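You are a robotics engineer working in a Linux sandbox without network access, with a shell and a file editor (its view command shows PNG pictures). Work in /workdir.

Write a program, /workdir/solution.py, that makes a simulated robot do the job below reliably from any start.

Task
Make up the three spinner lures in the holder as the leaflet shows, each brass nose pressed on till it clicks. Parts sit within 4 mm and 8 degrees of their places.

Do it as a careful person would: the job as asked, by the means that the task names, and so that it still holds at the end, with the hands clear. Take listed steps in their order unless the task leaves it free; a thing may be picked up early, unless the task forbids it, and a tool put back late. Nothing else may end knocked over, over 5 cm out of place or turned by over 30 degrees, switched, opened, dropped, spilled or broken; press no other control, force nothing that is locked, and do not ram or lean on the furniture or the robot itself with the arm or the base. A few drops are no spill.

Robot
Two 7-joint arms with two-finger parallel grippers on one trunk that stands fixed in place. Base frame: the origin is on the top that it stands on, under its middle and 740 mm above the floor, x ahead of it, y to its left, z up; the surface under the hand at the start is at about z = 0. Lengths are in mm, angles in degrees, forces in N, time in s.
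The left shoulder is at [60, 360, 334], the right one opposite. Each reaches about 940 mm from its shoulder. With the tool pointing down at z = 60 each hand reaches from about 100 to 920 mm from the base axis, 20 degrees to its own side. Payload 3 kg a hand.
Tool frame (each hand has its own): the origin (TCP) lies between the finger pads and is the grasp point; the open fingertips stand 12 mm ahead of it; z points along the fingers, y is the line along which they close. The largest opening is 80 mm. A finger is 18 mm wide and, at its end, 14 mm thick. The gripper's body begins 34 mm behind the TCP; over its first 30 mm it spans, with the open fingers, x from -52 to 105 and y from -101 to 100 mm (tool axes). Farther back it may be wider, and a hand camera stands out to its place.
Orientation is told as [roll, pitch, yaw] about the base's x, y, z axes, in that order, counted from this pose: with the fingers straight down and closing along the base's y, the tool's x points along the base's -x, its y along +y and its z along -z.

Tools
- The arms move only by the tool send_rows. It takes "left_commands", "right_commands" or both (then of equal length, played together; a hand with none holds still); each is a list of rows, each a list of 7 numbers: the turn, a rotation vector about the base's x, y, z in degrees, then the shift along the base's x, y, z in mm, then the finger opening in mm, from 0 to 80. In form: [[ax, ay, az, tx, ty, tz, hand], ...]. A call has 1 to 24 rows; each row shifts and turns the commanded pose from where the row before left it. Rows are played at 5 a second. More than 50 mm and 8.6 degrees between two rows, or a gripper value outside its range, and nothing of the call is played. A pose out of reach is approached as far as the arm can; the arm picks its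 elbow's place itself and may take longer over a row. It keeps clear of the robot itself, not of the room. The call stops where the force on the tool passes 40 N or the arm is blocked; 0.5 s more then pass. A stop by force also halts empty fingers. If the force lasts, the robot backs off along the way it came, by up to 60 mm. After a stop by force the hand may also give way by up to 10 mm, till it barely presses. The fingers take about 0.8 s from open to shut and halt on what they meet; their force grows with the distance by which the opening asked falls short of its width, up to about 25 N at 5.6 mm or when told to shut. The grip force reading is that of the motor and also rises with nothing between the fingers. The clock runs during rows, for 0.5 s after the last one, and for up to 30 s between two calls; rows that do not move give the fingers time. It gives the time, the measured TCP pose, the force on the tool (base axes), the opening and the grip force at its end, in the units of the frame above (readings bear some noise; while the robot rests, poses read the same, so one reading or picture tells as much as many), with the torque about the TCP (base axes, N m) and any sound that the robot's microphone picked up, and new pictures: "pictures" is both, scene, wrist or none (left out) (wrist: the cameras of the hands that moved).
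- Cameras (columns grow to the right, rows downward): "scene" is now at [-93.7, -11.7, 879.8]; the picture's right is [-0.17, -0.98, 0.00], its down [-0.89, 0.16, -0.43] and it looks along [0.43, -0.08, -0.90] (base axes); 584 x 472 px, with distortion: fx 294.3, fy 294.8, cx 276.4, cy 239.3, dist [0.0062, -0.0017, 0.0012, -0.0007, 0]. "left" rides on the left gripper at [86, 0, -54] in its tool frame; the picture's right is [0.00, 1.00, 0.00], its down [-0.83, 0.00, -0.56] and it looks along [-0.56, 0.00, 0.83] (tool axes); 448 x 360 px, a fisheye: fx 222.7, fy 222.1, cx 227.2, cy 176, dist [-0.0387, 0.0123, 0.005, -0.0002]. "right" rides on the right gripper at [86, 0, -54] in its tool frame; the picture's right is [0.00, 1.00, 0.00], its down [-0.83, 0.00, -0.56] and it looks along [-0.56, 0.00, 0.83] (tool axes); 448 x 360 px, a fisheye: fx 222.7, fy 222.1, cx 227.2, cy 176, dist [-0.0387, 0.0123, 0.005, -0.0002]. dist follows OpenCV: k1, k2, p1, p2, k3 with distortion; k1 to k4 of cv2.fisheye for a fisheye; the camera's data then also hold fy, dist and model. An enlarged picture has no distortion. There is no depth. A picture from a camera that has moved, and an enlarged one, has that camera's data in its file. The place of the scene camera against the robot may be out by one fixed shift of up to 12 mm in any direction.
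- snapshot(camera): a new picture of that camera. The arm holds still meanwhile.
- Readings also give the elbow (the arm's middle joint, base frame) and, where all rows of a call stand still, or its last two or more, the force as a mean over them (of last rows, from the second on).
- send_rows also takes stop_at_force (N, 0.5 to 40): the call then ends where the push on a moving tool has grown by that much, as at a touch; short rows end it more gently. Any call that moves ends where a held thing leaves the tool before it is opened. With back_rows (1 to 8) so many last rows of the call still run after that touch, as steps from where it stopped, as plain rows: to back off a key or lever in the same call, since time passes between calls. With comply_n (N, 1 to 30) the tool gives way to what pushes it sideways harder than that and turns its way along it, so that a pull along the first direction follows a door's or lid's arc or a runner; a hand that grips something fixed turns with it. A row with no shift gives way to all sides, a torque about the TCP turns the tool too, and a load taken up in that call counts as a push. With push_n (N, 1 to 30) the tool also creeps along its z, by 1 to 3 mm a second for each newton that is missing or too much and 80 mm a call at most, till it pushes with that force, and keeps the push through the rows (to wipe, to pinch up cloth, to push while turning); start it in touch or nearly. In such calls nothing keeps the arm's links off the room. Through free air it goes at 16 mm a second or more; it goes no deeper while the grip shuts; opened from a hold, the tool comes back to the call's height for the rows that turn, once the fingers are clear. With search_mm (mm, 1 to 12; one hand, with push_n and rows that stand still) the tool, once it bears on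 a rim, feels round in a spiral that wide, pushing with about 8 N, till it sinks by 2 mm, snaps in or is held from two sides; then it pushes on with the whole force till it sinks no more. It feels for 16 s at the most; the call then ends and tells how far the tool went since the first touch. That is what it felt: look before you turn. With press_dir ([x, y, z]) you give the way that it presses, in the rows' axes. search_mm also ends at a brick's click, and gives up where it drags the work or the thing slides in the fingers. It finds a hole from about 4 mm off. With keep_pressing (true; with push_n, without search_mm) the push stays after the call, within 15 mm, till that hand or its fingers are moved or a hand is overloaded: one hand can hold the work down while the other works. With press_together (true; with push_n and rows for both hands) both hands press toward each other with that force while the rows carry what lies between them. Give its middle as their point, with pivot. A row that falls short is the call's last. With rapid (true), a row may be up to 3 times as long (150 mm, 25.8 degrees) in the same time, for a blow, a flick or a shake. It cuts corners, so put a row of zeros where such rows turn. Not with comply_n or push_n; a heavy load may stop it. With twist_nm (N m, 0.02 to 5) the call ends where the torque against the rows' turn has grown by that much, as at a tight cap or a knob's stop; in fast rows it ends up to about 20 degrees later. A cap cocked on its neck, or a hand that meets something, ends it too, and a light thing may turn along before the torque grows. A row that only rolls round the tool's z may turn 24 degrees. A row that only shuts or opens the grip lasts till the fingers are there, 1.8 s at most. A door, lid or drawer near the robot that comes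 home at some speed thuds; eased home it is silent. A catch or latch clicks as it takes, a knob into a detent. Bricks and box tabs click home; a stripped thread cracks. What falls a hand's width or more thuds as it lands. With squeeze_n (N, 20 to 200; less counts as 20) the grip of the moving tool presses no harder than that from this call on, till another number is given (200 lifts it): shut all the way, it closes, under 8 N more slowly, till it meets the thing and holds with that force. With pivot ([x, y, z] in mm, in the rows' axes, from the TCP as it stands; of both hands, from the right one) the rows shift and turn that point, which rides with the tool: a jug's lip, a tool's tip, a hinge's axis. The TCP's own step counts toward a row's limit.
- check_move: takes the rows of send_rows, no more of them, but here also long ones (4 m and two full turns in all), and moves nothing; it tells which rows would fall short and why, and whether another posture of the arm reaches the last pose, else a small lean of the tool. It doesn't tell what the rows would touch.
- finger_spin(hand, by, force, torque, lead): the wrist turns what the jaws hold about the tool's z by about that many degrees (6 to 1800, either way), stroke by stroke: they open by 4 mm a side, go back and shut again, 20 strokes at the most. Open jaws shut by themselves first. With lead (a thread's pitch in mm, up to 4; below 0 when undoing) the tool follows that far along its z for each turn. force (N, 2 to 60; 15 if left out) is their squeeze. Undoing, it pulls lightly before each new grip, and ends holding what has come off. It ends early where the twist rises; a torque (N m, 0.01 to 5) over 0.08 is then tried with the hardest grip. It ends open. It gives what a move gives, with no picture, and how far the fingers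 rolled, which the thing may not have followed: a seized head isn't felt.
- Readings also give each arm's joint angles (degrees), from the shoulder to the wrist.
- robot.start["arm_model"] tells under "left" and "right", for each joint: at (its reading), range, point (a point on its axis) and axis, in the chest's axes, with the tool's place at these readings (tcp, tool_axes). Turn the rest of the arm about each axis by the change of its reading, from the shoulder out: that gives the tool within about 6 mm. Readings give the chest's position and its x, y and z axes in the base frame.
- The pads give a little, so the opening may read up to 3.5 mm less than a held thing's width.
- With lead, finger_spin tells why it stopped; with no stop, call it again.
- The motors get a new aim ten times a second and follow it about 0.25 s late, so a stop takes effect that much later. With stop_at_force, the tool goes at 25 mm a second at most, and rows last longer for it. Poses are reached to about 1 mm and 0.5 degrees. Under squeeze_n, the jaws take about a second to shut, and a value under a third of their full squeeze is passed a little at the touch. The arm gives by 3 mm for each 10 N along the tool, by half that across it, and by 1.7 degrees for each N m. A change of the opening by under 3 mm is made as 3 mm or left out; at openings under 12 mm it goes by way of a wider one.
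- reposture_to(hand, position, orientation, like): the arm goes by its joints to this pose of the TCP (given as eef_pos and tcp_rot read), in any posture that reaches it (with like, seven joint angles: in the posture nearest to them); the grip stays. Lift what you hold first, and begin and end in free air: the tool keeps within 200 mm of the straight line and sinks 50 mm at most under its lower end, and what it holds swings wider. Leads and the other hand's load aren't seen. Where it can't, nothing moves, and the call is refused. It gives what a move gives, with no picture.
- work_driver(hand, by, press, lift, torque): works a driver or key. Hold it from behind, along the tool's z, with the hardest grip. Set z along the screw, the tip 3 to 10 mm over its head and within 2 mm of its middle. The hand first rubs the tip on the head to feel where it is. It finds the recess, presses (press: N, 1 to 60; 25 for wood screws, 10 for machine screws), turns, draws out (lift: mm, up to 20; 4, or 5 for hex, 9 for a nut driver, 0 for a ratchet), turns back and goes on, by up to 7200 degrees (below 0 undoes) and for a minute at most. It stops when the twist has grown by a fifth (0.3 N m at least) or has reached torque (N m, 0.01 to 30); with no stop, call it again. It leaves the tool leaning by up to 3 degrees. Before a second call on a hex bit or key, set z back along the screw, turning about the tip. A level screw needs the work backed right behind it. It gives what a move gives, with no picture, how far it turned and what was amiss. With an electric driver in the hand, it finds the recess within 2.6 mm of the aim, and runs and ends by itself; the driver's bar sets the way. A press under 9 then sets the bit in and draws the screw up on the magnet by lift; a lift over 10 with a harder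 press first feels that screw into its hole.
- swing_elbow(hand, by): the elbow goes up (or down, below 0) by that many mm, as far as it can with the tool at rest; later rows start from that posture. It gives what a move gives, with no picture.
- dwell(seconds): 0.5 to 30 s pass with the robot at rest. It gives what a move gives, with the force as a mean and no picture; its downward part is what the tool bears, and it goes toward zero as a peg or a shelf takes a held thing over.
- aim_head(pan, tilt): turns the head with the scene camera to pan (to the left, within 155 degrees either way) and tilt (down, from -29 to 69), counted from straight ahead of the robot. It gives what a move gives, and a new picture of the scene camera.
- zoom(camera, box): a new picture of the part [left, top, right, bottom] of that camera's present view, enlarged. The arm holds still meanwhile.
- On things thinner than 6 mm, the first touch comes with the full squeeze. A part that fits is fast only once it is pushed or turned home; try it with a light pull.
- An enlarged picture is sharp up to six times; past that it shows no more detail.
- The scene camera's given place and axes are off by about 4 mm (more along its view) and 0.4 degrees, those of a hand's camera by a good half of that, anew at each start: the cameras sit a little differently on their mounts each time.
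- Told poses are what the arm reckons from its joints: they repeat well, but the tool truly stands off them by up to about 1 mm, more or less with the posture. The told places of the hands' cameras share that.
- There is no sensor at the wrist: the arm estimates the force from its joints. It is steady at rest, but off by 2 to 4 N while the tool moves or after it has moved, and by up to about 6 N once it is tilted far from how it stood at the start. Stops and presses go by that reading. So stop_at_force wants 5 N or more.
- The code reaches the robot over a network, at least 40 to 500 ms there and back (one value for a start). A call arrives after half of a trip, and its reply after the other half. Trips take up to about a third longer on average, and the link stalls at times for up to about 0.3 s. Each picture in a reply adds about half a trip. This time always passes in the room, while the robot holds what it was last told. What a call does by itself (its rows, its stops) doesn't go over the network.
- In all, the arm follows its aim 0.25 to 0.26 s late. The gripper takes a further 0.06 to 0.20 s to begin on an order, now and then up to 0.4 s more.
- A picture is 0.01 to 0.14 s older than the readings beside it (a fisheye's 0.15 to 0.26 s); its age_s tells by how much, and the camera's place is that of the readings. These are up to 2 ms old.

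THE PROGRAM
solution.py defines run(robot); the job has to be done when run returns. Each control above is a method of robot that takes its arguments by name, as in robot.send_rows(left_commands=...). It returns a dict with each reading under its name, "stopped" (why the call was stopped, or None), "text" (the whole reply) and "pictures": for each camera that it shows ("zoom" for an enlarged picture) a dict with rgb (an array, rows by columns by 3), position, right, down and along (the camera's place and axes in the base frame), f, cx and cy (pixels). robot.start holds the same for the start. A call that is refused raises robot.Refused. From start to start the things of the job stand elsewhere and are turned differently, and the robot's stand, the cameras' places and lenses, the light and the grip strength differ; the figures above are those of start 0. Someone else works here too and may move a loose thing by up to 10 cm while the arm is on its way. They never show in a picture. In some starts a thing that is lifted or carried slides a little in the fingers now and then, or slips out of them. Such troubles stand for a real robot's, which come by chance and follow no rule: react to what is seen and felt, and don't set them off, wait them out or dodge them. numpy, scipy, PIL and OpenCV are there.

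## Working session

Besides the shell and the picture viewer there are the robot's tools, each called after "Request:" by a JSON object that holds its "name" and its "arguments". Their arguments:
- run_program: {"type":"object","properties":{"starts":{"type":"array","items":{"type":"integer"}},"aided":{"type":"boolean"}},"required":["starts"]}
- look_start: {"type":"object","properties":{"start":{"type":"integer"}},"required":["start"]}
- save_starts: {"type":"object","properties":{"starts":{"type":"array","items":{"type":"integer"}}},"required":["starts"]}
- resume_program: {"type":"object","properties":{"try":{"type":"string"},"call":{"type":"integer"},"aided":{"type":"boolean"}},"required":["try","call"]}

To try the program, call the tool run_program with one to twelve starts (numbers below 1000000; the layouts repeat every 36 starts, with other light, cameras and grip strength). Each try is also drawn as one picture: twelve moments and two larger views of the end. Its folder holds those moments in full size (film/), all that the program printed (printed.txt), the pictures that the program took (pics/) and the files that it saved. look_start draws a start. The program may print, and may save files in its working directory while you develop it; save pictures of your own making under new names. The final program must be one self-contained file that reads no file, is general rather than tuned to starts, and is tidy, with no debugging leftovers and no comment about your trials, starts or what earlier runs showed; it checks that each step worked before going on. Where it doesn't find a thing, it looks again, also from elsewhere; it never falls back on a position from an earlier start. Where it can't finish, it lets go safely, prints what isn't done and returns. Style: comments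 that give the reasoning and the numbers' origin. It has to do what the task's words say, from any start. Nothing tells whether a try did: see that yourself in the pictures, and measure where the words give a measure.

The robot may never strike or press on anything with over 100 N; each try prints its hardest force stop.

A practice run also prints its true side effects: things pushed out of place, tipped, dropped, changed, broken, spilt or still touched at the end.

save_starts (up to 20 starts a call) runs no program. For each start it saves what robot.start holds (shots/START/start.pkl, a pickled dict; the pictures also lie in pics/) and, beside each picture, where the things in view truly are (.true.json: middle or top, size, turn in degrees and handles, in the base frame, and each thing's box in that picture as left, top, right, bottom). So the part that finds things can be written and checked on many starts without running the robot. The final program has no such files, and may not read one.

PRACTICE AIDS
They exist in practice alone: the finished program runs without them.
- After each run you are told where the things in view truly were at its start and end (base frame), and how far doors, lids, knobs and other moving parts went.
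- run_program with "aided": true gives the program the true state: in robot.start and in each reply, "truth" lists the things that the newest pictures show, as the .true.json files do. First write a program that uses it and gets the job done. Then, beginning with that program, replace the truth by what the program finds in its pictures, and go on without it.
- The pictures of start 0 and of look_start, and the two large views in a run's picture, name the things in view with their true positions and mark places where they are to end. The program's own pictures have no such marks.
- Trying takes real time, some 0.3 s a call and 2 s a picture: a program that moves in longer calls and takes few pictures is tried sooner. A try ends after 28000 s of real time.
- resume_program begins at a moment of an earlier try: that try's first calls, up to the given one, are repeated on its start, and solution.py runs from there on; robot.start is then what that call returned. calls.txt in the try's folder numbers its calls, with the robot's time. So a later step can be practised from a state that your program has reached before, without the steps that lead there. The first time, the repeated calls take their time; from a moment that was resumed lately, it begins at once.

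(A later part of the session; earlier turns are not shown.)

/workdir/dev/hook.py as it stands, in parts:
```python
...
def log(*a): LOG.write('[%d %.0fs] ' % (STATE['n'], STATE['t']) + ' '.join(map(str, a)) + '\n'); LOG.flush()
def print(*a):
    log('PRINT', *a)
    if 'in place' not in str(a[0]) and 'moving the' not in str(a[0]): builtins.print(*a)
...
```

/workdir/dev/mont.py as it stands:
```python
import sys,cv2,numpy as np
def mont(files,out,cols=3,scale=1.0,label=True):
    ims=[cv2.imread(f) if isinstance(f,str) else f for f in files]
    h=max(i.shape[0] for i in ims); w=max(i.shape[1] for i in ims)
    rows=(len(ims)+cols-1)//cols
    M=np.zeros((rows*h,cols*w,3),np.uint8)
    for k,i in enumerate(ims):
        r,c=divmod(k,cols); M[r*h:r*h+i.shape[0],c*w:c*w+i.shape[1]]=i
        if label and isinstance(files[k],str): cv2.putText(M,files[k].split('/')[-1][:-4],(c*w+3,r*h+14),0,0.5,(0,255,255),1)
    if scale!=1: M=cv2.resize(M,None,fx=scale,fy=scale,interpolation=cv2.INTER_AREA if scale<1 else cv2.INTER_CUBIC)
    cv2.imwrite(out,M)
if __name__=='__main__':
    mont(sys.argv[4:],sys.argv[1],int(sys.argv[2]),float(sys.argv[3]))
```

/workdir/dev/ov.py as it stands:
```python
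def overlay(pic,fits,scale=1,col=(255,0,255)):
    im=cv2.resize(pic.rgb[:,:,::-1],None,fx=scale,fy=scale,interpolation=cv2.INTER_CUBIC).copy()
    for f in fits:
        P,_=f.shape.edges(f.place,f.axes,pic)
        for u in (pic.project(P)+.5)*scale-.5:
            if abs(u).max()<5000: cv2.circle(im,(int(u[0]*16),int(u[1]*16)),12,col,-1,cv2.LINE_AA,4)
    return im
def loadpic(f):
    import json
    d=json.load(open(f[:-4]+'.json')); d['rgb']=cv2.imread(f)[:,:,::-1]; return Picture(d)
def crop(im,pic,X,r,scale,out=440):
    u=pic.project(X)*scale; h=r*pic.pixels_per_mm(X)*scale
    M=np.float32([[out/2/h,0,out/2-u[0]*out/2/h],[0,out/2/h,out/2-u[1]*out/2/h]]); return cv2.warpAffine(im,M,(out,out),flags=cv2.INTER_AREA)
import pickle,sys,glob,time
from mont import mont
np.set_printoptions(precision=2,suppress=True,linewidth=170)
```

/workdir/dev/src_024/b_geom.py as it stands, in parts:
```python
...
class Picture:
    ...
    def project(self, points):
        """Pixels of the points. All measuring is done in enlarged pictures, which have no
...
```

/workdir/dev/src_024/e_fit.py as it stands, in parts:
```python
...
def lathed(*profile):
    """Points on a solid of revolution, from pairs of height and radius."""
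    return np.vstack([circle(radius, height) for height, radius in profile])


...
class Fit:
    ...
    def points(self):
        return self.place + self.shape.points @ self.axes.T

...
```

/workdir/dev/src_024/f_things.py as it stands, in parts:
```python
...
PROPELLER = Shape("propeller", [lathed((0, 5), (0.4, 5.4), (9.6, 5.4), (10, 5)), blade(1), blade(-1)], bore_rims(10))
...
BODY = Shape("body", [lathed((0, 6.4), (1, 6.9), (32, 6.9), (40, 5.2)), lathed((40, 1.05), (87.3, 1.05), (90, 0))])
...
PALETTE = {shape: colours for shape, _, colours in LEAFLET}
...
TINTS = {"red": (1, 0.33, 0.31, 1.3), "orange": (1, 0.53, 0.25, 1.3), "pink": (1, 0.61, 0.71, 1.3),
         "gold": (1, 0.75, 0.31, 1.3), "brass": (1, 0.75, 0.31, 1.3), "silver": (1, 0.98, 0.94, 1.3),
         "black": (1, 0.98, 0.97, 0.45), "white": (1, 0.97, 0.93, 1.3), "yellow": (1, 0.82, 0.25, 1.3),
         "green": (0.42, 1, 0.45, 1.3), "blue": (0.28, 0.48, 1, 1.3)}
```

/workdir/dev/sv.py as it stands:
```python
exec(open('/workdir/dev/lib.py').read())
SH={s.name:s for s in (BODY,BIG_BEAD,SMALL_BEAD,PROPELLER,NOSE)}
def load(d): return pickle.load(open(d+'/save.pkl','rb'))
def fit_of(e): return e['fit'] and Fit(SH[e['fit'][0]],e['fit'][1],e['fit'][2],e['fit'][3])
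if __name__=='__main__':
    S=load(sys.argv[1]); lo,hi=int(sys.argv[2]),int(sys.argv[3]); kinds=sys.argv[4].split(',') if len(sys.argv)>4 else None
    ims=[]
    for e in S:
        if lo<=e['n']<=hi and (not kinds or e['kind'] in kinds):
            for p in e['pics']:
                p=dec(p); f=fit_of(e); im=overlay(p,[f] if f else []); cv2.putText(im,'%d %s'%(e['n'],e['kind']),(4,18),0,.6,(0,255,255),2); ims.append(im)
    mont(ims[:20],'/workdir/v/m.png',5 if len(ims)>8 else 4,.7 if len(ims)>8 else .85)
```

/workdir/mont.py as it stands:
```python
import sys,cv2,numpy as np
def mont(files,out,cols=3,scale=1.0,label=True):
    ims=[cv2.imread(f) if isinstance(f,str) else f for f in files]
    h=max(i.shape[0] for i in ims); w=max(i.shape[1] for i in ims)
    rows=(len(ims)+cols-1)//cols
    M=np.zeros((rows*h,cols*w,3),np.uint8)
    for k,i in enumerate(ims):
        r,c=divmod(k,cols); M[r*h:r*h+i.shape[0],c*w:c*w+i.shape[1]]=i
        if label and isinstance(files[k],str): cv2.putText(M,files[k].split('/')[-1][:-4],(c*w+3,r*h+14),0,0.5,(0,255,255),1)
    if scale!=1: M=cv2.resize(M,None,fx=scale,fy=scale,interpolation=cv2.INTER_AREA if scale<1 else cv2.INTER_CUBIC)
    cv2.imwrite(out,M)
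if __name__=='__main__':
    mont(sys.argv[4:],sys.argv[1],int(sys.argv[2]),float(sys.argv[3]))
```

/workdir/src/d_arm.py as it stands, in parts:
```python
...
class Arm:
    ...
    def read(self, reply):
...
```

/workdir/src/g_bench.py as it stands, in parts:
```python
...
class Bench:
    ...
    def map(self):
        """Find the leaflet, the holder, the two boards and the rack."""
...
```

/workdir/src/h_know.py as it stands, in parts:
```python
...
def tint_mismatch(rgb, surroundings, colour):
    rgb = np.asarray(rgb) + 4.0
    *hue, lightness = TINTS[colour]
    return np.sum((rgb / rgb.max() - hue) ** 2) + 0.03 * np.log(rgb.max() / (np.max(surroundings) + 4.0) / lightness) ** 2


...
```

View /workdir/v/m.png

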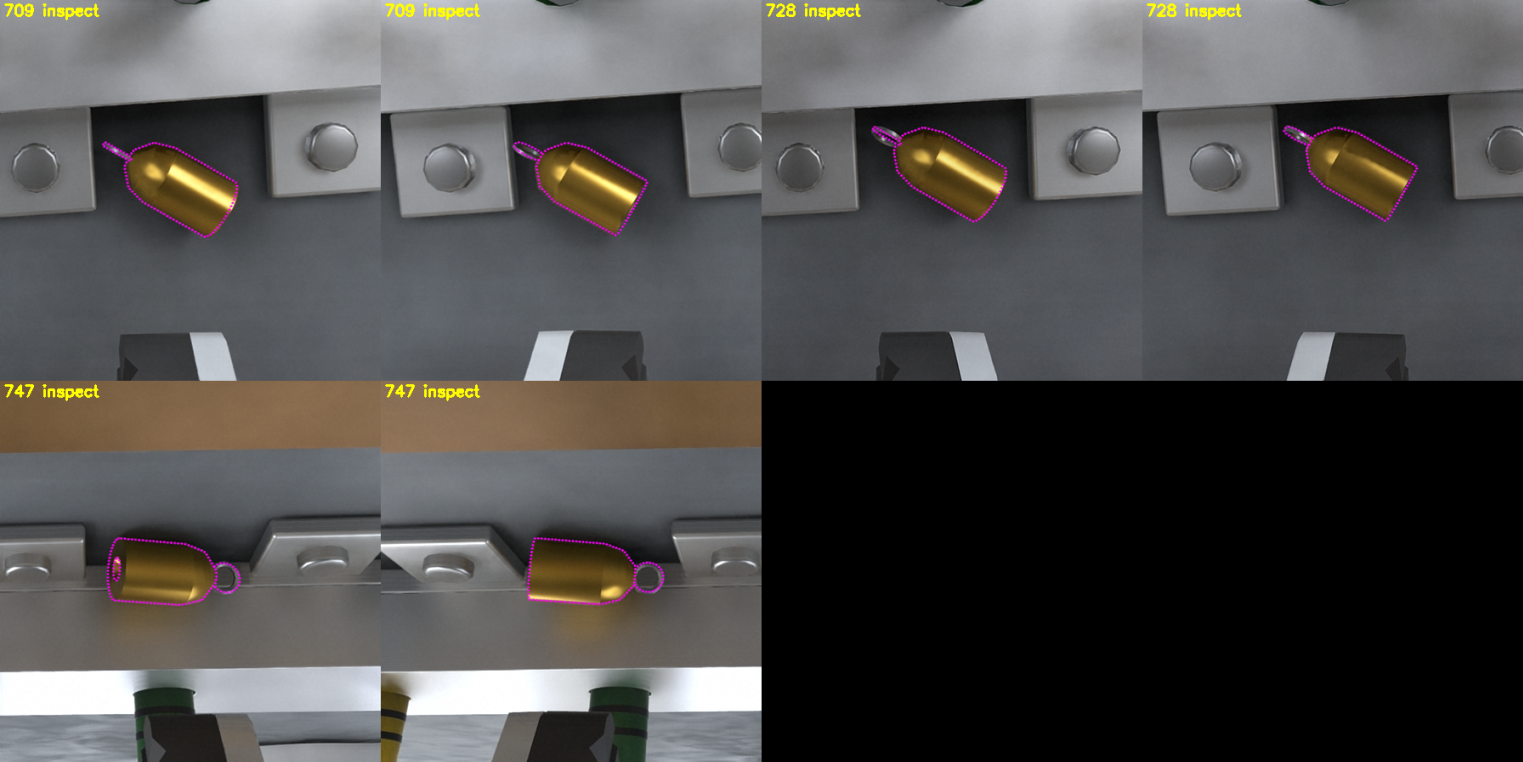

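```bash
cd /workdir; cat dev/lib.py; cat dev/ed.py; ls runs/*/save.pkl | wc -l; du -sh runs; df -h . | tail -1; cat dev/sim.py
```

```text
import pickle,sys,glob,time,json,os
sys.path.insert(0,'/workdir/dev')
import numpy as np
from mont import mont
np.set_printoptions(precision=2,suppress=True,linewidth=170)
exec(''.join(open(f).read() for f in sorted(glob.glob('/workdir/src/*.py')))); exec(open('/workdir/dev/ov.py').read())
def dec(d):
    p=object.__new__(Picture); p.rgb=cv2.imdecode(d['png'],1); p.eye,p.axes,p.focal,p.centre=d['eye'],d['axes'],d['focal'],d['centre']; p.fisheye=False; p.edge_maps={}; return p
class FakeRobot:
    Refused=RuntimeError
    def __init__(s,start): s.start=dict(start); s.start['pictures']={k:dict(rgb=np.zeros((360,448,3),np.uint8),position=[0,0,0],right=[1,0,0],down=[0,1,0],along=[0,0,1],f=222,cx=224,cy=180) for k in('left','right')}
def loadrun(d,cls=None):
    D=pickle.load(open(d+'/data.pkl','rb')); r=FakeRobot(D['start']); b=(cls or Bench)(r)
    b.tiles=[dec(t) for t in D['tiles']]; b.holder=Fit(HOLDER,*D['holder']); b.rack=Fit(RACK,*D['rack']); b.boards=[Fit(BOARD,*x) for x in D['boards']]; b.leaflet=D['leaf']
    return D,r,b
def sub(p,*pairs):
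    p='/workdir/src/'+p; s=open(p).read()
    for a,b in pairs:
        assert s.count(a)==1,(p,a,s.count(a)); s=s.replace(a,b)
    open(p,'w').write(s)
def between(p,a,b,new):
    p='/workdir/src/'+p; s=open(p).read(); i=s.index(a); j=s.index(b,i) if b else len(s); open(p,'w').write(s[:i]+new+s[j:])
22
3.0G	runs
/dev/vda        252G  4.5G   77G   6% /
# kinematic stand-in for the robot: checks the planning on the shown layouts and on random ones
exec(open('/workdir/dev/lib.py').read())
import copy, builtins, traceback
W={**pickle.load(open('/workdir/dev/world0.pkl','rb')),**pickle.load(open('/workdir/dev/world1.pkl','rb'))}
DIRS=sorted(W,key=lambda s:s[-3:]); SH={s.name:s for s in SEAT}
try: LITE=pickle.load(open('/workdir/dev/lite.pkl','rb'))
except FileNotFoundError:
    LITE={}
    for d in DIRS:
        D=pickle.load(open('/workdir/'+d+'/data.pkl','rb')); LITE[d]=dict(start={k:v for k,v in D['start'].items() if k!='pictures'},leaf=D['leaf'])
    pickle.dump(LITE,open('/workdir/dev/lite.pkl','wb'))
VERB=int(os.environ.get('V',0))
def say(*a):
    if VERB: builtins.print('[%d]'%R.calls,*a,flush=True)
def print(*a):
    say('PRINT',*a)
    if 'in place' not in str(a[0]) and 'is done' not in str(a[0]): R.notes.append(str(a[0]))
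def tinted(f,c): return replace(f,mismatch={k:0. if k==c else 1. for k in PALETTE[f.shape]},share=.9,length=50)
class Sim(FakeRobot):
    def __init__(s,d,seed):
        super().__init__(LITE[d]['start']); s.d=d; s.calls=s.pics=s.picks=0; s.notes=[]; s.held=None; s.rng=np.random.default_rng(seed); s.seed=seed
        s.k={a:Kinematics(s.start,a) for a in('left','right')}; s.q={a:np.array(s.start[a+'_joint angles'],float) for a in s.k}; s.gap={a:80. for a in s.k}; s.on=[]; s.heard=None; s.worst=0
    def populate(s,job):
        b=job.bench; w=W[s.d]; b.leaflet=LITE[s.d]['leaf']
        b.holder,b.rack,*b.boards=[Fit(sh,*x) for sh,x in zip((HOLDER,RACK,BOARD,BOARD),w['big'])]; s.job=job
        parts=[Fit(SH[n],p,a) for n,p,a,m,_ in w['parts'] if s.seed==0 or n=='body']; s.parts=parts
        if os.environ.get('MAST'):
            rng=s.rng; sh=[BIG_BEAD,SMALL_BEAD,PROPELLER,NOSE][rng.integers(4)]; parts[:]=[p for p in parts if p.shape is not sh]; b_=b
            while True:
                f=Fit(sh,rng.uniform(55,125)*heading(yaw_of(b.along)+rng.uniform(-70,70)),turn(rng.uniform(0,360)*UP)@turn([0,90*(sh is NOSE),0])); f=replace(f,place=f.place-f.points[:,2].min()*UP)
                if min(beside(t,f.points).min() for t in b.obstacles() if not t.bottom)>1: parts.append(f); s.notes.append('MAST %s %s'%(sh.name,np.round(f.middle[:2]))); break
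        for sh in SEAT:
            while sum(p.shape is sh for p in parts)<3: parts.append(s.scatter(sh))
            for p,c in zip([p for p in parts if p.shape is sh],s.rng.permutation(PALETTE[sh])): p.__dict__.update(tinted(p,c).__dict__)
    def scatter(s,sh,near=None,spread=100):
        b=s.job.bench
        while True:
            X=b.spot(s.rng.uniform(-65,310),s.rng.uniform(20,790)) if near is None else at_height(near+s.rng.uniform(-spread,spread,3),0)
            lying=sh in (NOSE,BODY) or s.rng.random()<(.04 if near is None else .5)
            f=Fit(sh,X,turn(s.rng.uniform(0,360)*UP)@turn([0,90*lying,0] if sh is not PROPELLER else [90*lying,0,0])); f=replace(f,place=f.place-f.points[:,2].min()*UP)
            things=b.obstacles()+[t for p in s.parts+s.on for t in footprints(p)]
            for bd in b.boards:
                if beside(b.outline(bd),f.points).max()<-2: f=replace(f,place=f.place+12*UP); things.remove(b.outline(bd))
            if min(beside(t,f.points).min()-(30 if t.top>120 else 0) for t in things)>(4 if near is None else 1) and level_distance(X,b.spot(-212,297))>155: return f
    def reply(s):
        s.calls+=1; out={'stopped':None,'heard':s.heard}; s.heard=None
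        for a,k in s.k.items():
            p,A,_,_=k.forward(s.q[a][None]); out.update({a+'_eef_pos':p[0],a+'_tcp_rot':Rotation.from_matrix(A[0]@FINGERS_DOWN).as_euler('xyz',degrees=True),a+'_joint angles':s.q[a],a+'_contact_force':np.zeros(3),a+'_finger_gap':s.gap[a]})
        if s.calls>2500: raise SystemExit
        return out
    def check(s,a,qs,what):
        if s.job.bench.holder is None or not s.job.scout.lures: return
        p,A,_,_=s.k[a].forward(qs); things=s.job.bench.obstacles()+[t for f in s.parts+s.on if what=='travel' or level_distance(f.middle,p[-1])>45 and level_distance(f.middle,p[0])>45 for t in footprints(f)]
        c=clearance(things,*hand_balls(p,A,s.gap[a])).min()
        if c<-1.5: s.notes.append('HIT %s %.0f at call %d'%(what,c,s.calls)); say(s.notes[-1])
    def reposture_to(s,hand,position,orientation,like):
        s.check(hand,np.linspace(s.q[hand],like,5),'travel'); s.q[hand]=np.array(like); s.slip(hand); return s.reply()
    def slip(s,a):
        if s.held and s.rng.random()<SLIP:
            p=s.k[a].forward(s.q[a][None])[0][0]
            if 1: f=s.scatter(s.held.shape,p,60); s.parts.append(tinted(f,s.held.colour)); s.held=None; s.gap[a]=0; s.notes.append('slip')
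    def send_rows(s,stop_at_force=None,**kw):
        (key,rows),=kw.items(); a=key[:-9]; rows=np.array(rows); k=s.k[a]; (p,),(A,),_,_=k.forward(s.q[a][None]); q0=s.q[a]
        if np.abs(rows[:,:6]).max()>0:
            for r in rows: p=p+r[3:6]; A=turn(r[:3])@A
            q,_=k.refine(p[None],A[None],q0[None]); s.q[a]=q[0]; s.check(a,np.linspace(q0,q[0],4),'rows')
            if s.held and s.held.shape is NOSE and abs(s.held.carried(p,A).place[2]-82)<1.5: s.heard='snap'
        o=rows[-1,6]
        if o==0 and s.gap[a]>0 and not s.held:
            f=min(s.parts,key=lambda f:level_distance(f.middle,p),default=None); s.gap[a]=0
            if f and s.want and f.shape is s.want.held.shape and np.linalg.norm(f.seen_from(p,A).middle-s.want.held.middle)<4: s.parts.remove(f); s.held=replace(s.want.held,mismatch=f.mismatch); s.gap[a]=s.want.width-.4; s.picks+=1
        elif o>0:
            s.gap[a]=o
            if s.held:
                f=s.held.carried(p,A); s.held=None; l=[l for l in s.job.scout.lures if level_distance(l.hole,f.place)<3]
                if l: s.on.append(replace(f,place=at_height(l[0].hole,SEAT[f.shape])))
                else:
                    s.parts.append(landed(f,s.job.bench.ground(f.middle)))
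        return s.reply()
def look(s,place,reach): R.calls+=1; R.pics+=1; return None
Arm.look=look
def set_up(s):
    R.populate(R.job); b=s.bench
    for a in s.arms: R.q[a.side]=a.home.copy(); R.gap[a.side]=30.; a.read(R.reply()); a.aim,a.aim_axes,a.opening=a.place,a.axes,30.; a.mount=np.array([86,0,-54.]),np.eye(3)
    s.unsure=[block(b.rack.place,yaw_of(b.rack.axes[:,0]),104,0,96,20)]
    s.lures=[Lure(k,b.holder.place+b.holder.axes@[(k-1)*60,0,24]) for k in range(3)]; R.calls+=60
Scout.set_up=set_up; Scout.correct_head=lambda s:None; Bench.photograph=lambda s:None; Bench.map=lambda s:None; Bench.uncorrected=lambda s,p:p
Bench.blobs=lambda s,p,st:[(.5,at_height(f.middle,8)) for f in R.parts if not(f.shape is BODY and f.tilt<20)]
def recognise(pictures,place,shapes,obstacles,reach=14):
    c=[f for f in R.parts if f.shape in shapes and level_distance(f.middle,place)<reach]; return replace(min(c,key=lambda f:level_distance(f.middle,place))) if c else None
def find_standing(guesses,pictures,hidden,reach,heights=(0,),sway=1):
    c=[f for f in R.parts+R.on if f.shape is guesses[0].shape and level_distance(f.place,guesses[0].place)<reach]; return replace(c[0]) if c else None
def find_hole(place,pictures): return Fit(HOLE,place,np.eye(3))
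Job.look_in_hand=lambda s:(look(0,0,0),s.grip.held.carried(s.arm.place,s.arm.axes))[1]
def pdesc(p): return '%s cost %.0f room %.1f yaw %.0f tilt %.0f nw %s q %s' % (p.arm.side, p.cost, p.room, yaw_of(p.axes[:, 1]) - 90, np.degrees(np.arctan2(p.axes[2, 0], -p.axes[2, 2])), nw(p.place), np.round(p.posture))
def nw(p): return np.round([p@R.job.bench.inward,p@R.job.bench.along]).astype(int)
_pick=Job.pick
def pick(s,part,grip):
    R.want=grip; say('pick',part.shape.name,'tilt %.0f'%part.tilt,nw(part.middle),'open %.0f'%grip.opening,pdesc(grip.pose))
    if grip.pose.cost>60: R.notes.append('dear %s %s %.0f r%.1f'%(part.shape.name,nw(part.middle),grip.pose.cost,grip.pose.room))
    _pick(s,part,grip)
Job.pick=pick
_shove=Job.shove
def shove(s,part,d):
    R.want=None; say('shove',part.shape.name,nw(part.middle),'by',nw(d.shift),'stroke',nw(d.stroke),pdesc(d.pose)); R.notes.append('%s %s %s %.0f r%.1f'%('paddle' if s.grip else 'shove',part.shape.name,nw(part.middle),d.pose.cost,d.pose.room))
    _shove(s,part,d)
    f=min(R.parts,key=lambda f:level_distance(f.middle,part.middle)); f.place=f.place+d.shift; f.place[2]+=s.bench.ground(f.middle)-f.points[:,2].min()
Job.shove=shove
_go=Scout.go
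def go(s,poses,load=()):
    p=_go(s,poses,load)
    if load: say('  to',pdesc(p))
    return p
Scout.go=go
SLIP=float(os.environ.get('SLIP',0))
def one(i,seed):
    global R
    R=Sim(DIRS[i],seed); t=time.process_time(); job=R.job=Job(R)
    try: job.do(); job.attempt(job.scout.park)
    except SystemExit: R.notes.append('CAP')
    except Exception: traceback.print_exc()
    from collections import Counter
    builtins.print(i,seed,'OK ' if len(R.on)==15 else 'FAIL','calls',R.calls,'pics',R.pics,'picks',R.picks,'cpu %.0f'%(time.process_time()-t),'MB %.0f'%(__import__('resource').getrusage(0).ru_maxrss/1e3),'|','; '.join('%s%s'%(k,' x%d'%v if v>1 else '') for k,v in Counter(R.notes).items()),flush=True)
    return job
if __name__=='__main__':
    for a in sys.argv[1:]:
        i,seed=a.split(':')
        for i in (range(*map(int,i.split('-'))) if '-' in i else [int(i)]): one(i,int(seed))
```

```bash
cd /workdir; cat > dev/col.py <<'E'
exec(open('/workdir/dev/sv.py').read().split("if __name__")[0])
rows=[]
for d in sorted(glob.glob('/workdir/runs/*/save.pkl')):
    run=d.split('/')[-2]
    try: S=load(os.path.dirname(d))
    except Exception: continue
    if not isinstance(S,list): continue
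    for e in S:
        if not isinstance(e,dict) or e.get('kind')!='inspect' or not e.get('fit') or not e.get('truth'): continue
        f=fit_of(e); c=f.place+f.axes[:,2]*f.shape.points[:,2].max()/2
        T=[t for t in e['truth'] if f.shape.name.split()[-1] in t['name'] and 'board' not in t['name'] and np.linalg.norm(t['centre']-c)<5]
        if not T: continue
        col=[k for k in TINTS if k in T[0]['name']][0]
        inner=[];outer=[];up=[]
        for p in map(dec,e['pics']):
            def mk(solids):
                mask=np.zeros(p.rgb.shape[:2],np.uint8)
                for s in solids: cv2.fillConvexPoly(mask,cv2.convexHull(np.round(p.project(f.place+s@f.axes.T)).astype(np.int32)),1)
                return mask
            mask=mk(f.shape.solids[:3 if f.shape is PROPELLER else 1])
            inner.append(p.rgb[cv2.erode(mask,np.ones((5,5)))>0]); outer.append(p.rgb[mask==0])
            if f.shape is BODY: up.append(p.rgb[cv2.erode(mk([lathed((27,6.9),(32,6.9),(40,5.2))]),np.ones((5,5)))>0])
        o=np.vstack(outer).astype(float); om=np.median(o,axis=0)
        ch=np.log((o[:,0]+4)/(o[:,2]+4)); g=o[(ch<0.4)&(ch>-.4)&(o.max(1)<245)&(o.max(1)>30)]
        rows.append((run,e['n'],f.shape.name,col,np.median(np.vstack(inner),axis=0),om,np.median(g,axis=0) if len(g)>50 else om*0+100,np.median(np.vstack(up),axis=0) if up else None,len(g)/len(o)))
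pickle.dump(rows,open('/workdir/dev/col.pkl','wb')); print(len(rows))
E
python dev/col.py; cat > dev/col2.py <<'E'
exec(open('/workdir/dev/sv.py').read().split("if __name__")[0])
rows=pickle.load(open('/workdir/dev/col.pkl','rb'))
import collections
runs=collections.defaultdict(list)
for r in rows: runs[r[0]].append(r[6]/r[6][1])
for k,v in runs.items(): print(k,len(v),np.median(v,axis=0),np.std(v,axis=0))
for wb in (0,1):
  print('WB',wb)
  by=collections.defaultdict(list)
  for r in rows:
    rgb=r[4] if r[7] is None else r[7]
    if wb: rgb=rgb/(r[6]/r[6].mean())
    mm={c:tint_mismatch(rgb,r[5],c) for c in set(PALETTE[SH[r[2]]])}
    oth=min([v for c,v in mm.items() if c!=r[3]] or [9])
    by[r[2],r[3]].append([*(rgb+4)/(rgb.max()+4),(rgb.max()+4)/(r[5].max()+4),mm[r[3]],oth-mm[r[3]]])
  for k,v in sorted(by.items()):
    v=np.array(v); print(k,len(v),'med',np.median(v[:,:4],axis=0),'sd',v[:,:4].std(axis=0),'max mm %.3f'%v[:,4].max(),'min margin %.3f'%v[:,5].min())
E
python dev/col2.py
```

```text
1002
019_start144 16 [0.97 1.   1.08] [0.01 0.   0.01]
020_start144 75 [0.97 1.   1.08] [0.01 0.   0.01]
021_start146 77 [1.01 1.   1.01] [0.01 0.   0.01]
021_start149 74 [1.02 1.   0.98] [0.01 0.   0.02]
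022_start180 41 [0.97 1.   1.01] [0.01 0.   0.01]
022_start181 39 [1.02 1.   0.98] [0.02 0.   0.01]
022_start183 51 [0.99 1.   0.97] [0.01 0.   0.02]
022_start187 44 [1.   1.   1.03] [0.01 0.   0.01]
022_start188 37 [1.02 1.   0.95] [0.03 0.   0.02]
022_start194 40 [1.01 1.   1.03] [0.03 0.   0.02]
022_start197 48 [0.95 1.   1.06] [0.01 0.   0.02]
022_start199 34 [1.   1.   1.02] [0.01 0.   0.02]
025_start216 44 [0.88 1.   1.08] [0.07 0.   0.08]
025_start233 46 [0.92 1.   1.07] [0.05 0.   0.04]
025_start234 38 [0.98 1.   1.02] [0.02 0.   0.01]
025_start235 39 [0.99 1.   1.02] [0.01 0.   0.02]
026_start217 39 [1.   1.   1.01] [0.02 0.   0.02]
026_start219 22 [0.98 1.   1.01] [0.04 0.   0.03]
026_start223 41 [0.98 1.   1.02] [0.03 0.   0.03]
026_start224 37 [0.96 1.   1.05] [0.01 0.   0.01]
026_start230 84 [1.11 1.   1.01] [0.01 0.   0.01]
026_start271 36 [0.96 1.   1.02] [0.03 0.   0.03]
WB 0
('big bead', 'orange') 63 med [1.   0.54 0.28 1.48] sd [0.   0.02 0.03 0.22] max mm 0.022 min margin 0.025
('big bead', 'pink') 43 med [1.   0.62 0.71 1.4 ] sd [0.   0.03 0.05 0.27] max mm 0.034 min margin 0.132
('big bead', 'red') 44 med [1.   0.37 0.36 1.15] sd [0.   0.05 0.06 0.2 ] max mm 0.068 min margin 0.003
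('body', 'blue') 43 med [0.39 0.56 1.   1.05] sd [0.04 0.02 0.   0.13] max mm 0.086 min margin 0.395
('body', 'green') 103 med [0.61 1.   0.55 0.53] sd [0.05 0.   0.02 0.16] max mm 0.138 min margin 0.049
('body', 'yellow') 43 med [1.   0.81 0.19 1.59] sd [0.   0.04 0.02 0.1 ] max mm 0.016 min margin 0.378
('nose', 'brass') 288 med [1.   0.75 0.31 1.14] sd [0.   0.04 0.05 0.18] max mm 0.090 min margin 8.910
('propeller', 'gold') 124 med [1.   0.76 0.33 1.13] sd [0.   0.03 0.03 0.18] max mm 0.029 min margin 0.271
('propeller', 'silver') 100 med [1.   0.97 0.99 1.27] sd [0.03 0.03 0.06 0.25] max mm 0.107 min margin 0.028
('small bead', 'black') 48 med [1.   0.96 1.   0.46] sd [0.04 0.04 0.09 0.06] max mm 0.131 min margin 0.012
('small bead', 'white') 49 med [1.   0.96 0.91 1.55] sd [0.02 0.02 0.05 0.27] max mm 0.022 min margin 0.018
('small bead', 'yellow') 54 med [1.   0.83 0.27 1.46] sd [0.   0.04 0.04 0.26] max mm 0.035 min margin 0.249
WB 1
('big bead', 'orange') 63 med [1.   0.53 0.27 1.53] sd [0.   0.02 0.03 0.23] max mm 0.018 min margin 0.034
('big bead', 'pink') 43 med [1.   0.61 0.69 1.43] sd [0.   0.01 0.02 0.26] max mm 0.005 min margin 0.172
('big bead', 'red') 44 med [1.   0.36 0.34 1.17] sd [0.   0.04 0.04 0.2 ] max mm 0.036 min margin 0.013
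('body', 'blue') 43 med [0.39 0.57 1.   1.05] sd [0.02 0.01 0.   0.12] max mm 0.064 min margin 0.403
('body', 'green') 103 med [0.57 1.   0.54 0.55] sd [0.02 0.   0.02 0.16] max mm 0.091 min margin 0.133
('body', 'yellow') 43 med [1.   0.81 0.18 1.63] sd [0.   0.01 0.01 0.1 ] max mm 0.011 min margin 0.427
('nose', 'brass') 288 med [1.   0.75 0.31 1.16] sd [0.   0.03 0.04 0.18] max mm 0.086 min margin 8.914
('propeller', 'gold') 124 med [1.   0.75 0.31 1.16] sd [0.   0.03 0.03 0.18] max mm 0.097 min margin 0.077
('propeller', 'silver') 100 med [1.   0.96 0.93 1.31] sd [0.03 0.02 0.04 0.26] max mm 0.044 min margin 0.210
('small bead', 'black') 48 med [1.   0.97 0.96 0.45] sd [0.   0.04 0.08 0.06] max mm 0.131 min margin 0.010
('small bead', 'white') 49 med [1.   0.96 0.91 1.56] sd [0.   0.02 0.03 0.26] max mm 0.020 min margin 0.023
('small bead', 'yellow') 54 med [1.   0.81 0.26 1.46] sd [0.   0.02 0.03 0.27] max mm 0.017 min margin 0.339
```

```bash
cd /workdir; cat >> dev/col2.py <<'E'
bad=[]
for r in rows:
    rgb=r[4] if r[7] is None else r[7]
    mm={c:tint_mismatch(rgb,r[5],c) for c in set(PALETTE[SH[r[2]]])}
    oth=min([v for c,v in mm.items() if c!=r[3]] or [9])
    bad.append((oth-mm[r[3]],r))
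bad.sort(key=lambda x:x[0]); ims=[]; seen=collections.Counter()
for m,r in bad[:120]:
    seen[r[2],r[3]]+=1
    if seen[r[2],r[3]]>3 or len(ims)>=18: continue
    print('%.3f'%m,r[:4],r[4],r[5],r[6],r[7])
    e=[e for e in load('/workdir/runs/'+r[0]) if e['n']==r[1] and e['kind']=='inspect'][0]; im=overlay(dec(e['pics'][0]),[]); cv2.putText(im,'%s %s'%(r[3],r[2]),(4,24),0,.9,(0,255,255),2); ims.append(im)
mont(ims,'/workdir/v/m.png',6,.5)
E
rm -f v/m.png; python dev/col2.py | tail -18
```

```text
('propeller', 'gold') 124 med [1.   0.75 0.31 1.16] sd [0.   0.03 0.03 0.18] max mm 0.097 min margin 0.077
('propeller', 'silver') 100 med [1.   0.96 0.93 1.31] sd [0.03 0.02 0.04 0.26] max mm 0.044 min margin 0.210
('small bead', 'black') 48 med [1.   0.97 0.96 0.45] sd [0.   0.04 0.08 0.06] max mm 0.131 min margin 0.010
('small bead', 'white') 49 med [1.   0.96 0.91 1.56] sd [0.   0.02 0.03 0.26] max mm 0.020 min margin 0.023
('small bead', 'yellow') 54 med [1.   0.81 0.26 1.46] sd [0.   0.02 0.03 0.27] max mm 0.017 min margin 0.339
0.003 ('025_start233', 104, 'big bead', 'red') [92. 42. 44.] [108. 117. 125.] [107. 116. 124.] None
0.012 ('022_start188', 135, 'small bead', 'black') [48. 45. 41.] [88. 80. 74.] [85. 82. 79.] None
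0.014 ('025_start234', 105, 'big bead', 'red') [85. 35. 34.] [108. 110. 113.] [109. 110. 113.] None
0.016 ('025_start233', 228, 'big bead', 'red') [121.  51.  52.] [110. 120. 129.] [110. 120. 129.] None
0.017 ('026_start217', 498, 'small bead', 'black') [49. 40. 30.] [136. 103.  77.] [107. 107. 107.] None
0.018 ('022_start188', 523, 'small bead', 'black') [41. 39. 36.] [81. 77. 66.] [76. 75. 72.] None
0.018 ('026_start224', 549, 'small bead', 'white') [116. 117. 118.] [ 98. 102. 108.] [ 98. 102. 108.] None
0.022 ('025_start216', 599, 'small bead', 'white') [118. 128. 132.] [ 93. 105. 115.] [ 93. 105. 115.] None
0.023 ('022_start197', 855, 'small bead', 'white') [104. 100.  96.] [97. 93. 89.] [ 94. 101. 108.] None
0.025 ('026_start230', 94, 'big bead', 'orange') [143.  69.  39.] [111.  97.  97.] [110.  98.  99.] None
0.028 ('026_start219', 127, 'propeller', 'silver') [156. 125. 103.] [165. 112.  71.] [119. 108. 101.] None
0.033 ('022_start188', 332, 'big bead', 'orange') [134.  65.  29.] [83. 81. 76.] [84. 82. 78.] None
0.034 ('022_start188', 99, 'big bead', 'orange') [134.  66.  31.] [84. 82. 78.] [84. 83. 78.] None
```

View /workdir/v/m.png

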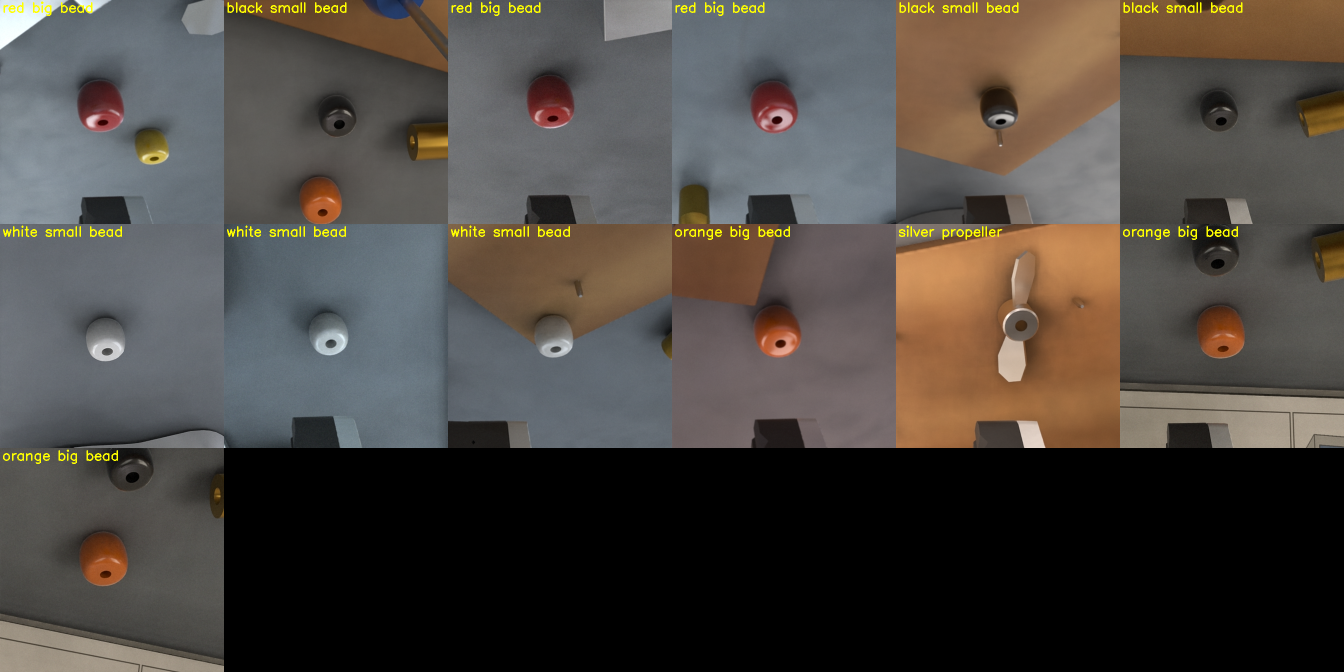

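```bash
cd /workdir; cat > dev/col3.py <<'E'
exec(open('/workdir/dev/sv.py').read().split("if __name__")[0])
rows=pickle.load(open('/workdir/dev/col.pkl','rb'))
import collections
def feat(rgb,sur):
    rgb=np.asarray(rgb)+4.; c=rgb/rgb.max()@np.exp(2j*np.pi/3*np.arange(3))
    return np.degrees(np.angle(c)),abs(c),rgb.max()/(np.max(sur)+4.)
T={"red":(1,.64,1.2),"orange":(21,.64,1.5),"pink":(-12,.36,1.4),"gold":(38,.6,1.15),"brass":(38,.6,1.15),"silver":(30,.08,1.3),"black":(30,.05,.45),"white":(30,.07,1.5),"yellow":(46,.7,1.5),"green":(116,.45,.6),"blue":(223,.54,1.05)}
def mmf(f,c):
    h,s,l=T[c]; return (s*f[1])*(2*np.sin(np.radians(f[0]-h)/2)/.07)**2+((f[1]-s)/.12)**2+(np.log(f[2]/l)/.3)**2
for wb in (0,1):
  print('WB',wb); by=collections.defaultdict(list)
  for r in rows:
    rgb=r[4] if r[7] is None else r[7]; sur=r[5]
    if wb and r[8]>.3: rgb=rgb/(r[6]/r[6].mean()); sur=sur/(r[6]/r[6].mean())
    f=feat(rgb,sur); mm={c:mmf(f,c) for c in set(PALETTE[SH[r[2]]])}
    oth=min([v for c,v in mm.items() if c!=r[3]] or [99]); by[r[2],r[3]].append([*f,mm[r[3]],oth-mm[r[3]],oth])
  for k,v in sorted(by.items()):
    v=np.array(v); print(k,len(v),'med',np.median(v[:,:3],axis=0),'sd',v[:,:3].std(axis=0),'max mm %.1f'%v[:,3].max(),'min margin %.1f'%v[:,4].min(),'min other %.1f'%v[:,5].min())
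E
python dev/col3.py
```

```text
WB 0
('big bead', 'orange') 63 med [20.63  0.63  1.48] sd [1.35 0.03 0.22] max mm 3.3 min margin 4.3 min other 5.9
('big bead', 'pink') 43 med [-12.93   0.34   1.4 ] sd [6.55 0.03 0.27] max mm 4.6 min margin 4.0 min other 5.8
('big bead', 'red') 44 med [0.7  0.64 1.15] sd [1.48 0.05 0.2 ] max mm 3.9 min margin 3.3 min other 5.2
('body', 'blue') 43 med [-136.56    0.54    1.05] sd [2.03 0.03 0.13] max mm 2.9 min margin 113.4 min other 116.2
('body', 'green') 103 med [112.41   0.42   0.53] sd [5.4  0.02 0.16] max mm 7.1 min margin 42.3 min other 49.4
('body', 'yellow') 43 med [47.23  0.73  1.59] sd [2.45 0.01 0.1 ] max mm 1.9 min margin 80.0 min other 81.9
('nose', 'brass') 288 med [39.25  0.6   1.14] sd [2.65 0.04 0.18] max mm 6.5 min margin 92.5 min other 99.0
('propeller', 'gold') 124 med [39.74  0.59  1.13] sd [2.4  0.03 0.18] max mm 6.0 min margin 13.0 min other 13.8
('propeller', 'silver') 100 med [-30.     0.03   1.27] sd [75.44  0.05  0.25] max mm 10.5 min margin 5.0 min other 9.1
('small bead', 'black') 48 med [0.   0.05 0.46] sd [96.33  0.07  0.06] max mm 6.7 min margin 9.9 min other 10.6
('small bead', 'white') 49 med [22.69  0.08  1.55] sd [60.81  0.03  0.27] max mm 6.2 min margin 7.1 min other 8.3
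('small bead', 'yellow') 54 med [46.96  0.66  1.46] sd [2.9  0.04 0.26] max mm 6.0 min margin 13.9 min other 19.8
WB 1
('big bead', 'orange') 63 med [20.67  0.64  1.57] sd [0.93 0.03 0.24] max mm 3.3 min margin 4.6 min other 7.6
('big bead', 'pink') 43 med [-11.39   0.35   1.42] sd [1.99 0.01 0.26] max mm 1.8 min margin 4.0 min other 5.8
('big bead', 'red') 44 med [1.42 0.65 1.24] sd [0.88 0.05 0.22] max mm 2.3 min margin 5.8 min other 7.3
('body', 'blue') 43 med [-136.76    0.54    1.07] sd [1.14 0.02 0.11] max mm 1.2 min margin 116.6 min other 117.6
('body', 'green') 103 med [117.06   0.44   0.58] sd [3.06 0.01 0.14] max mm 2.9 min margin 60.7 min other 63.6
('body', 'yellow') 43 med [46.72  0.74  1.63] sd [0.65 0.01 0.09] max mm 0.5 min margin 96.6 min other 96.7
('nose', 'brass') 288 med [39.06  0.61  1.17] sd [1.77 0.03 0.18] max mm 5.7 min margin 93.3 min other 99.0
('propeller', 'gold') 124 med [38.82  0.6   1.18] sd [1.3  0.02 0.18] max mm 3.4 min margin 13.0 min other 13.8
('propeller', 'silver') 100 med [28.16  0.07  1.35] sd [50.89  0.04  0.27] max mm 6.5 min margin 5.0 min other 9.1
('small bead', 'black') 48 med [19.24  0.04  0.47] sd [29.22  0.07  0.06] max mm 5.1 min margin 8.0 min other 9.0
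('small bead', 'white') 49 med [30.69  0.08  1.62] sd [11.98  0.02  0.26] max mm 1.9 min margin 7.3 min other 8.8
('small bead', 'yellow') 54 med [45.92  0.67  1.5 ] sd [1.9  0.03 0.28] max mm 4.2 min margin 16.1 min other 20.0
```

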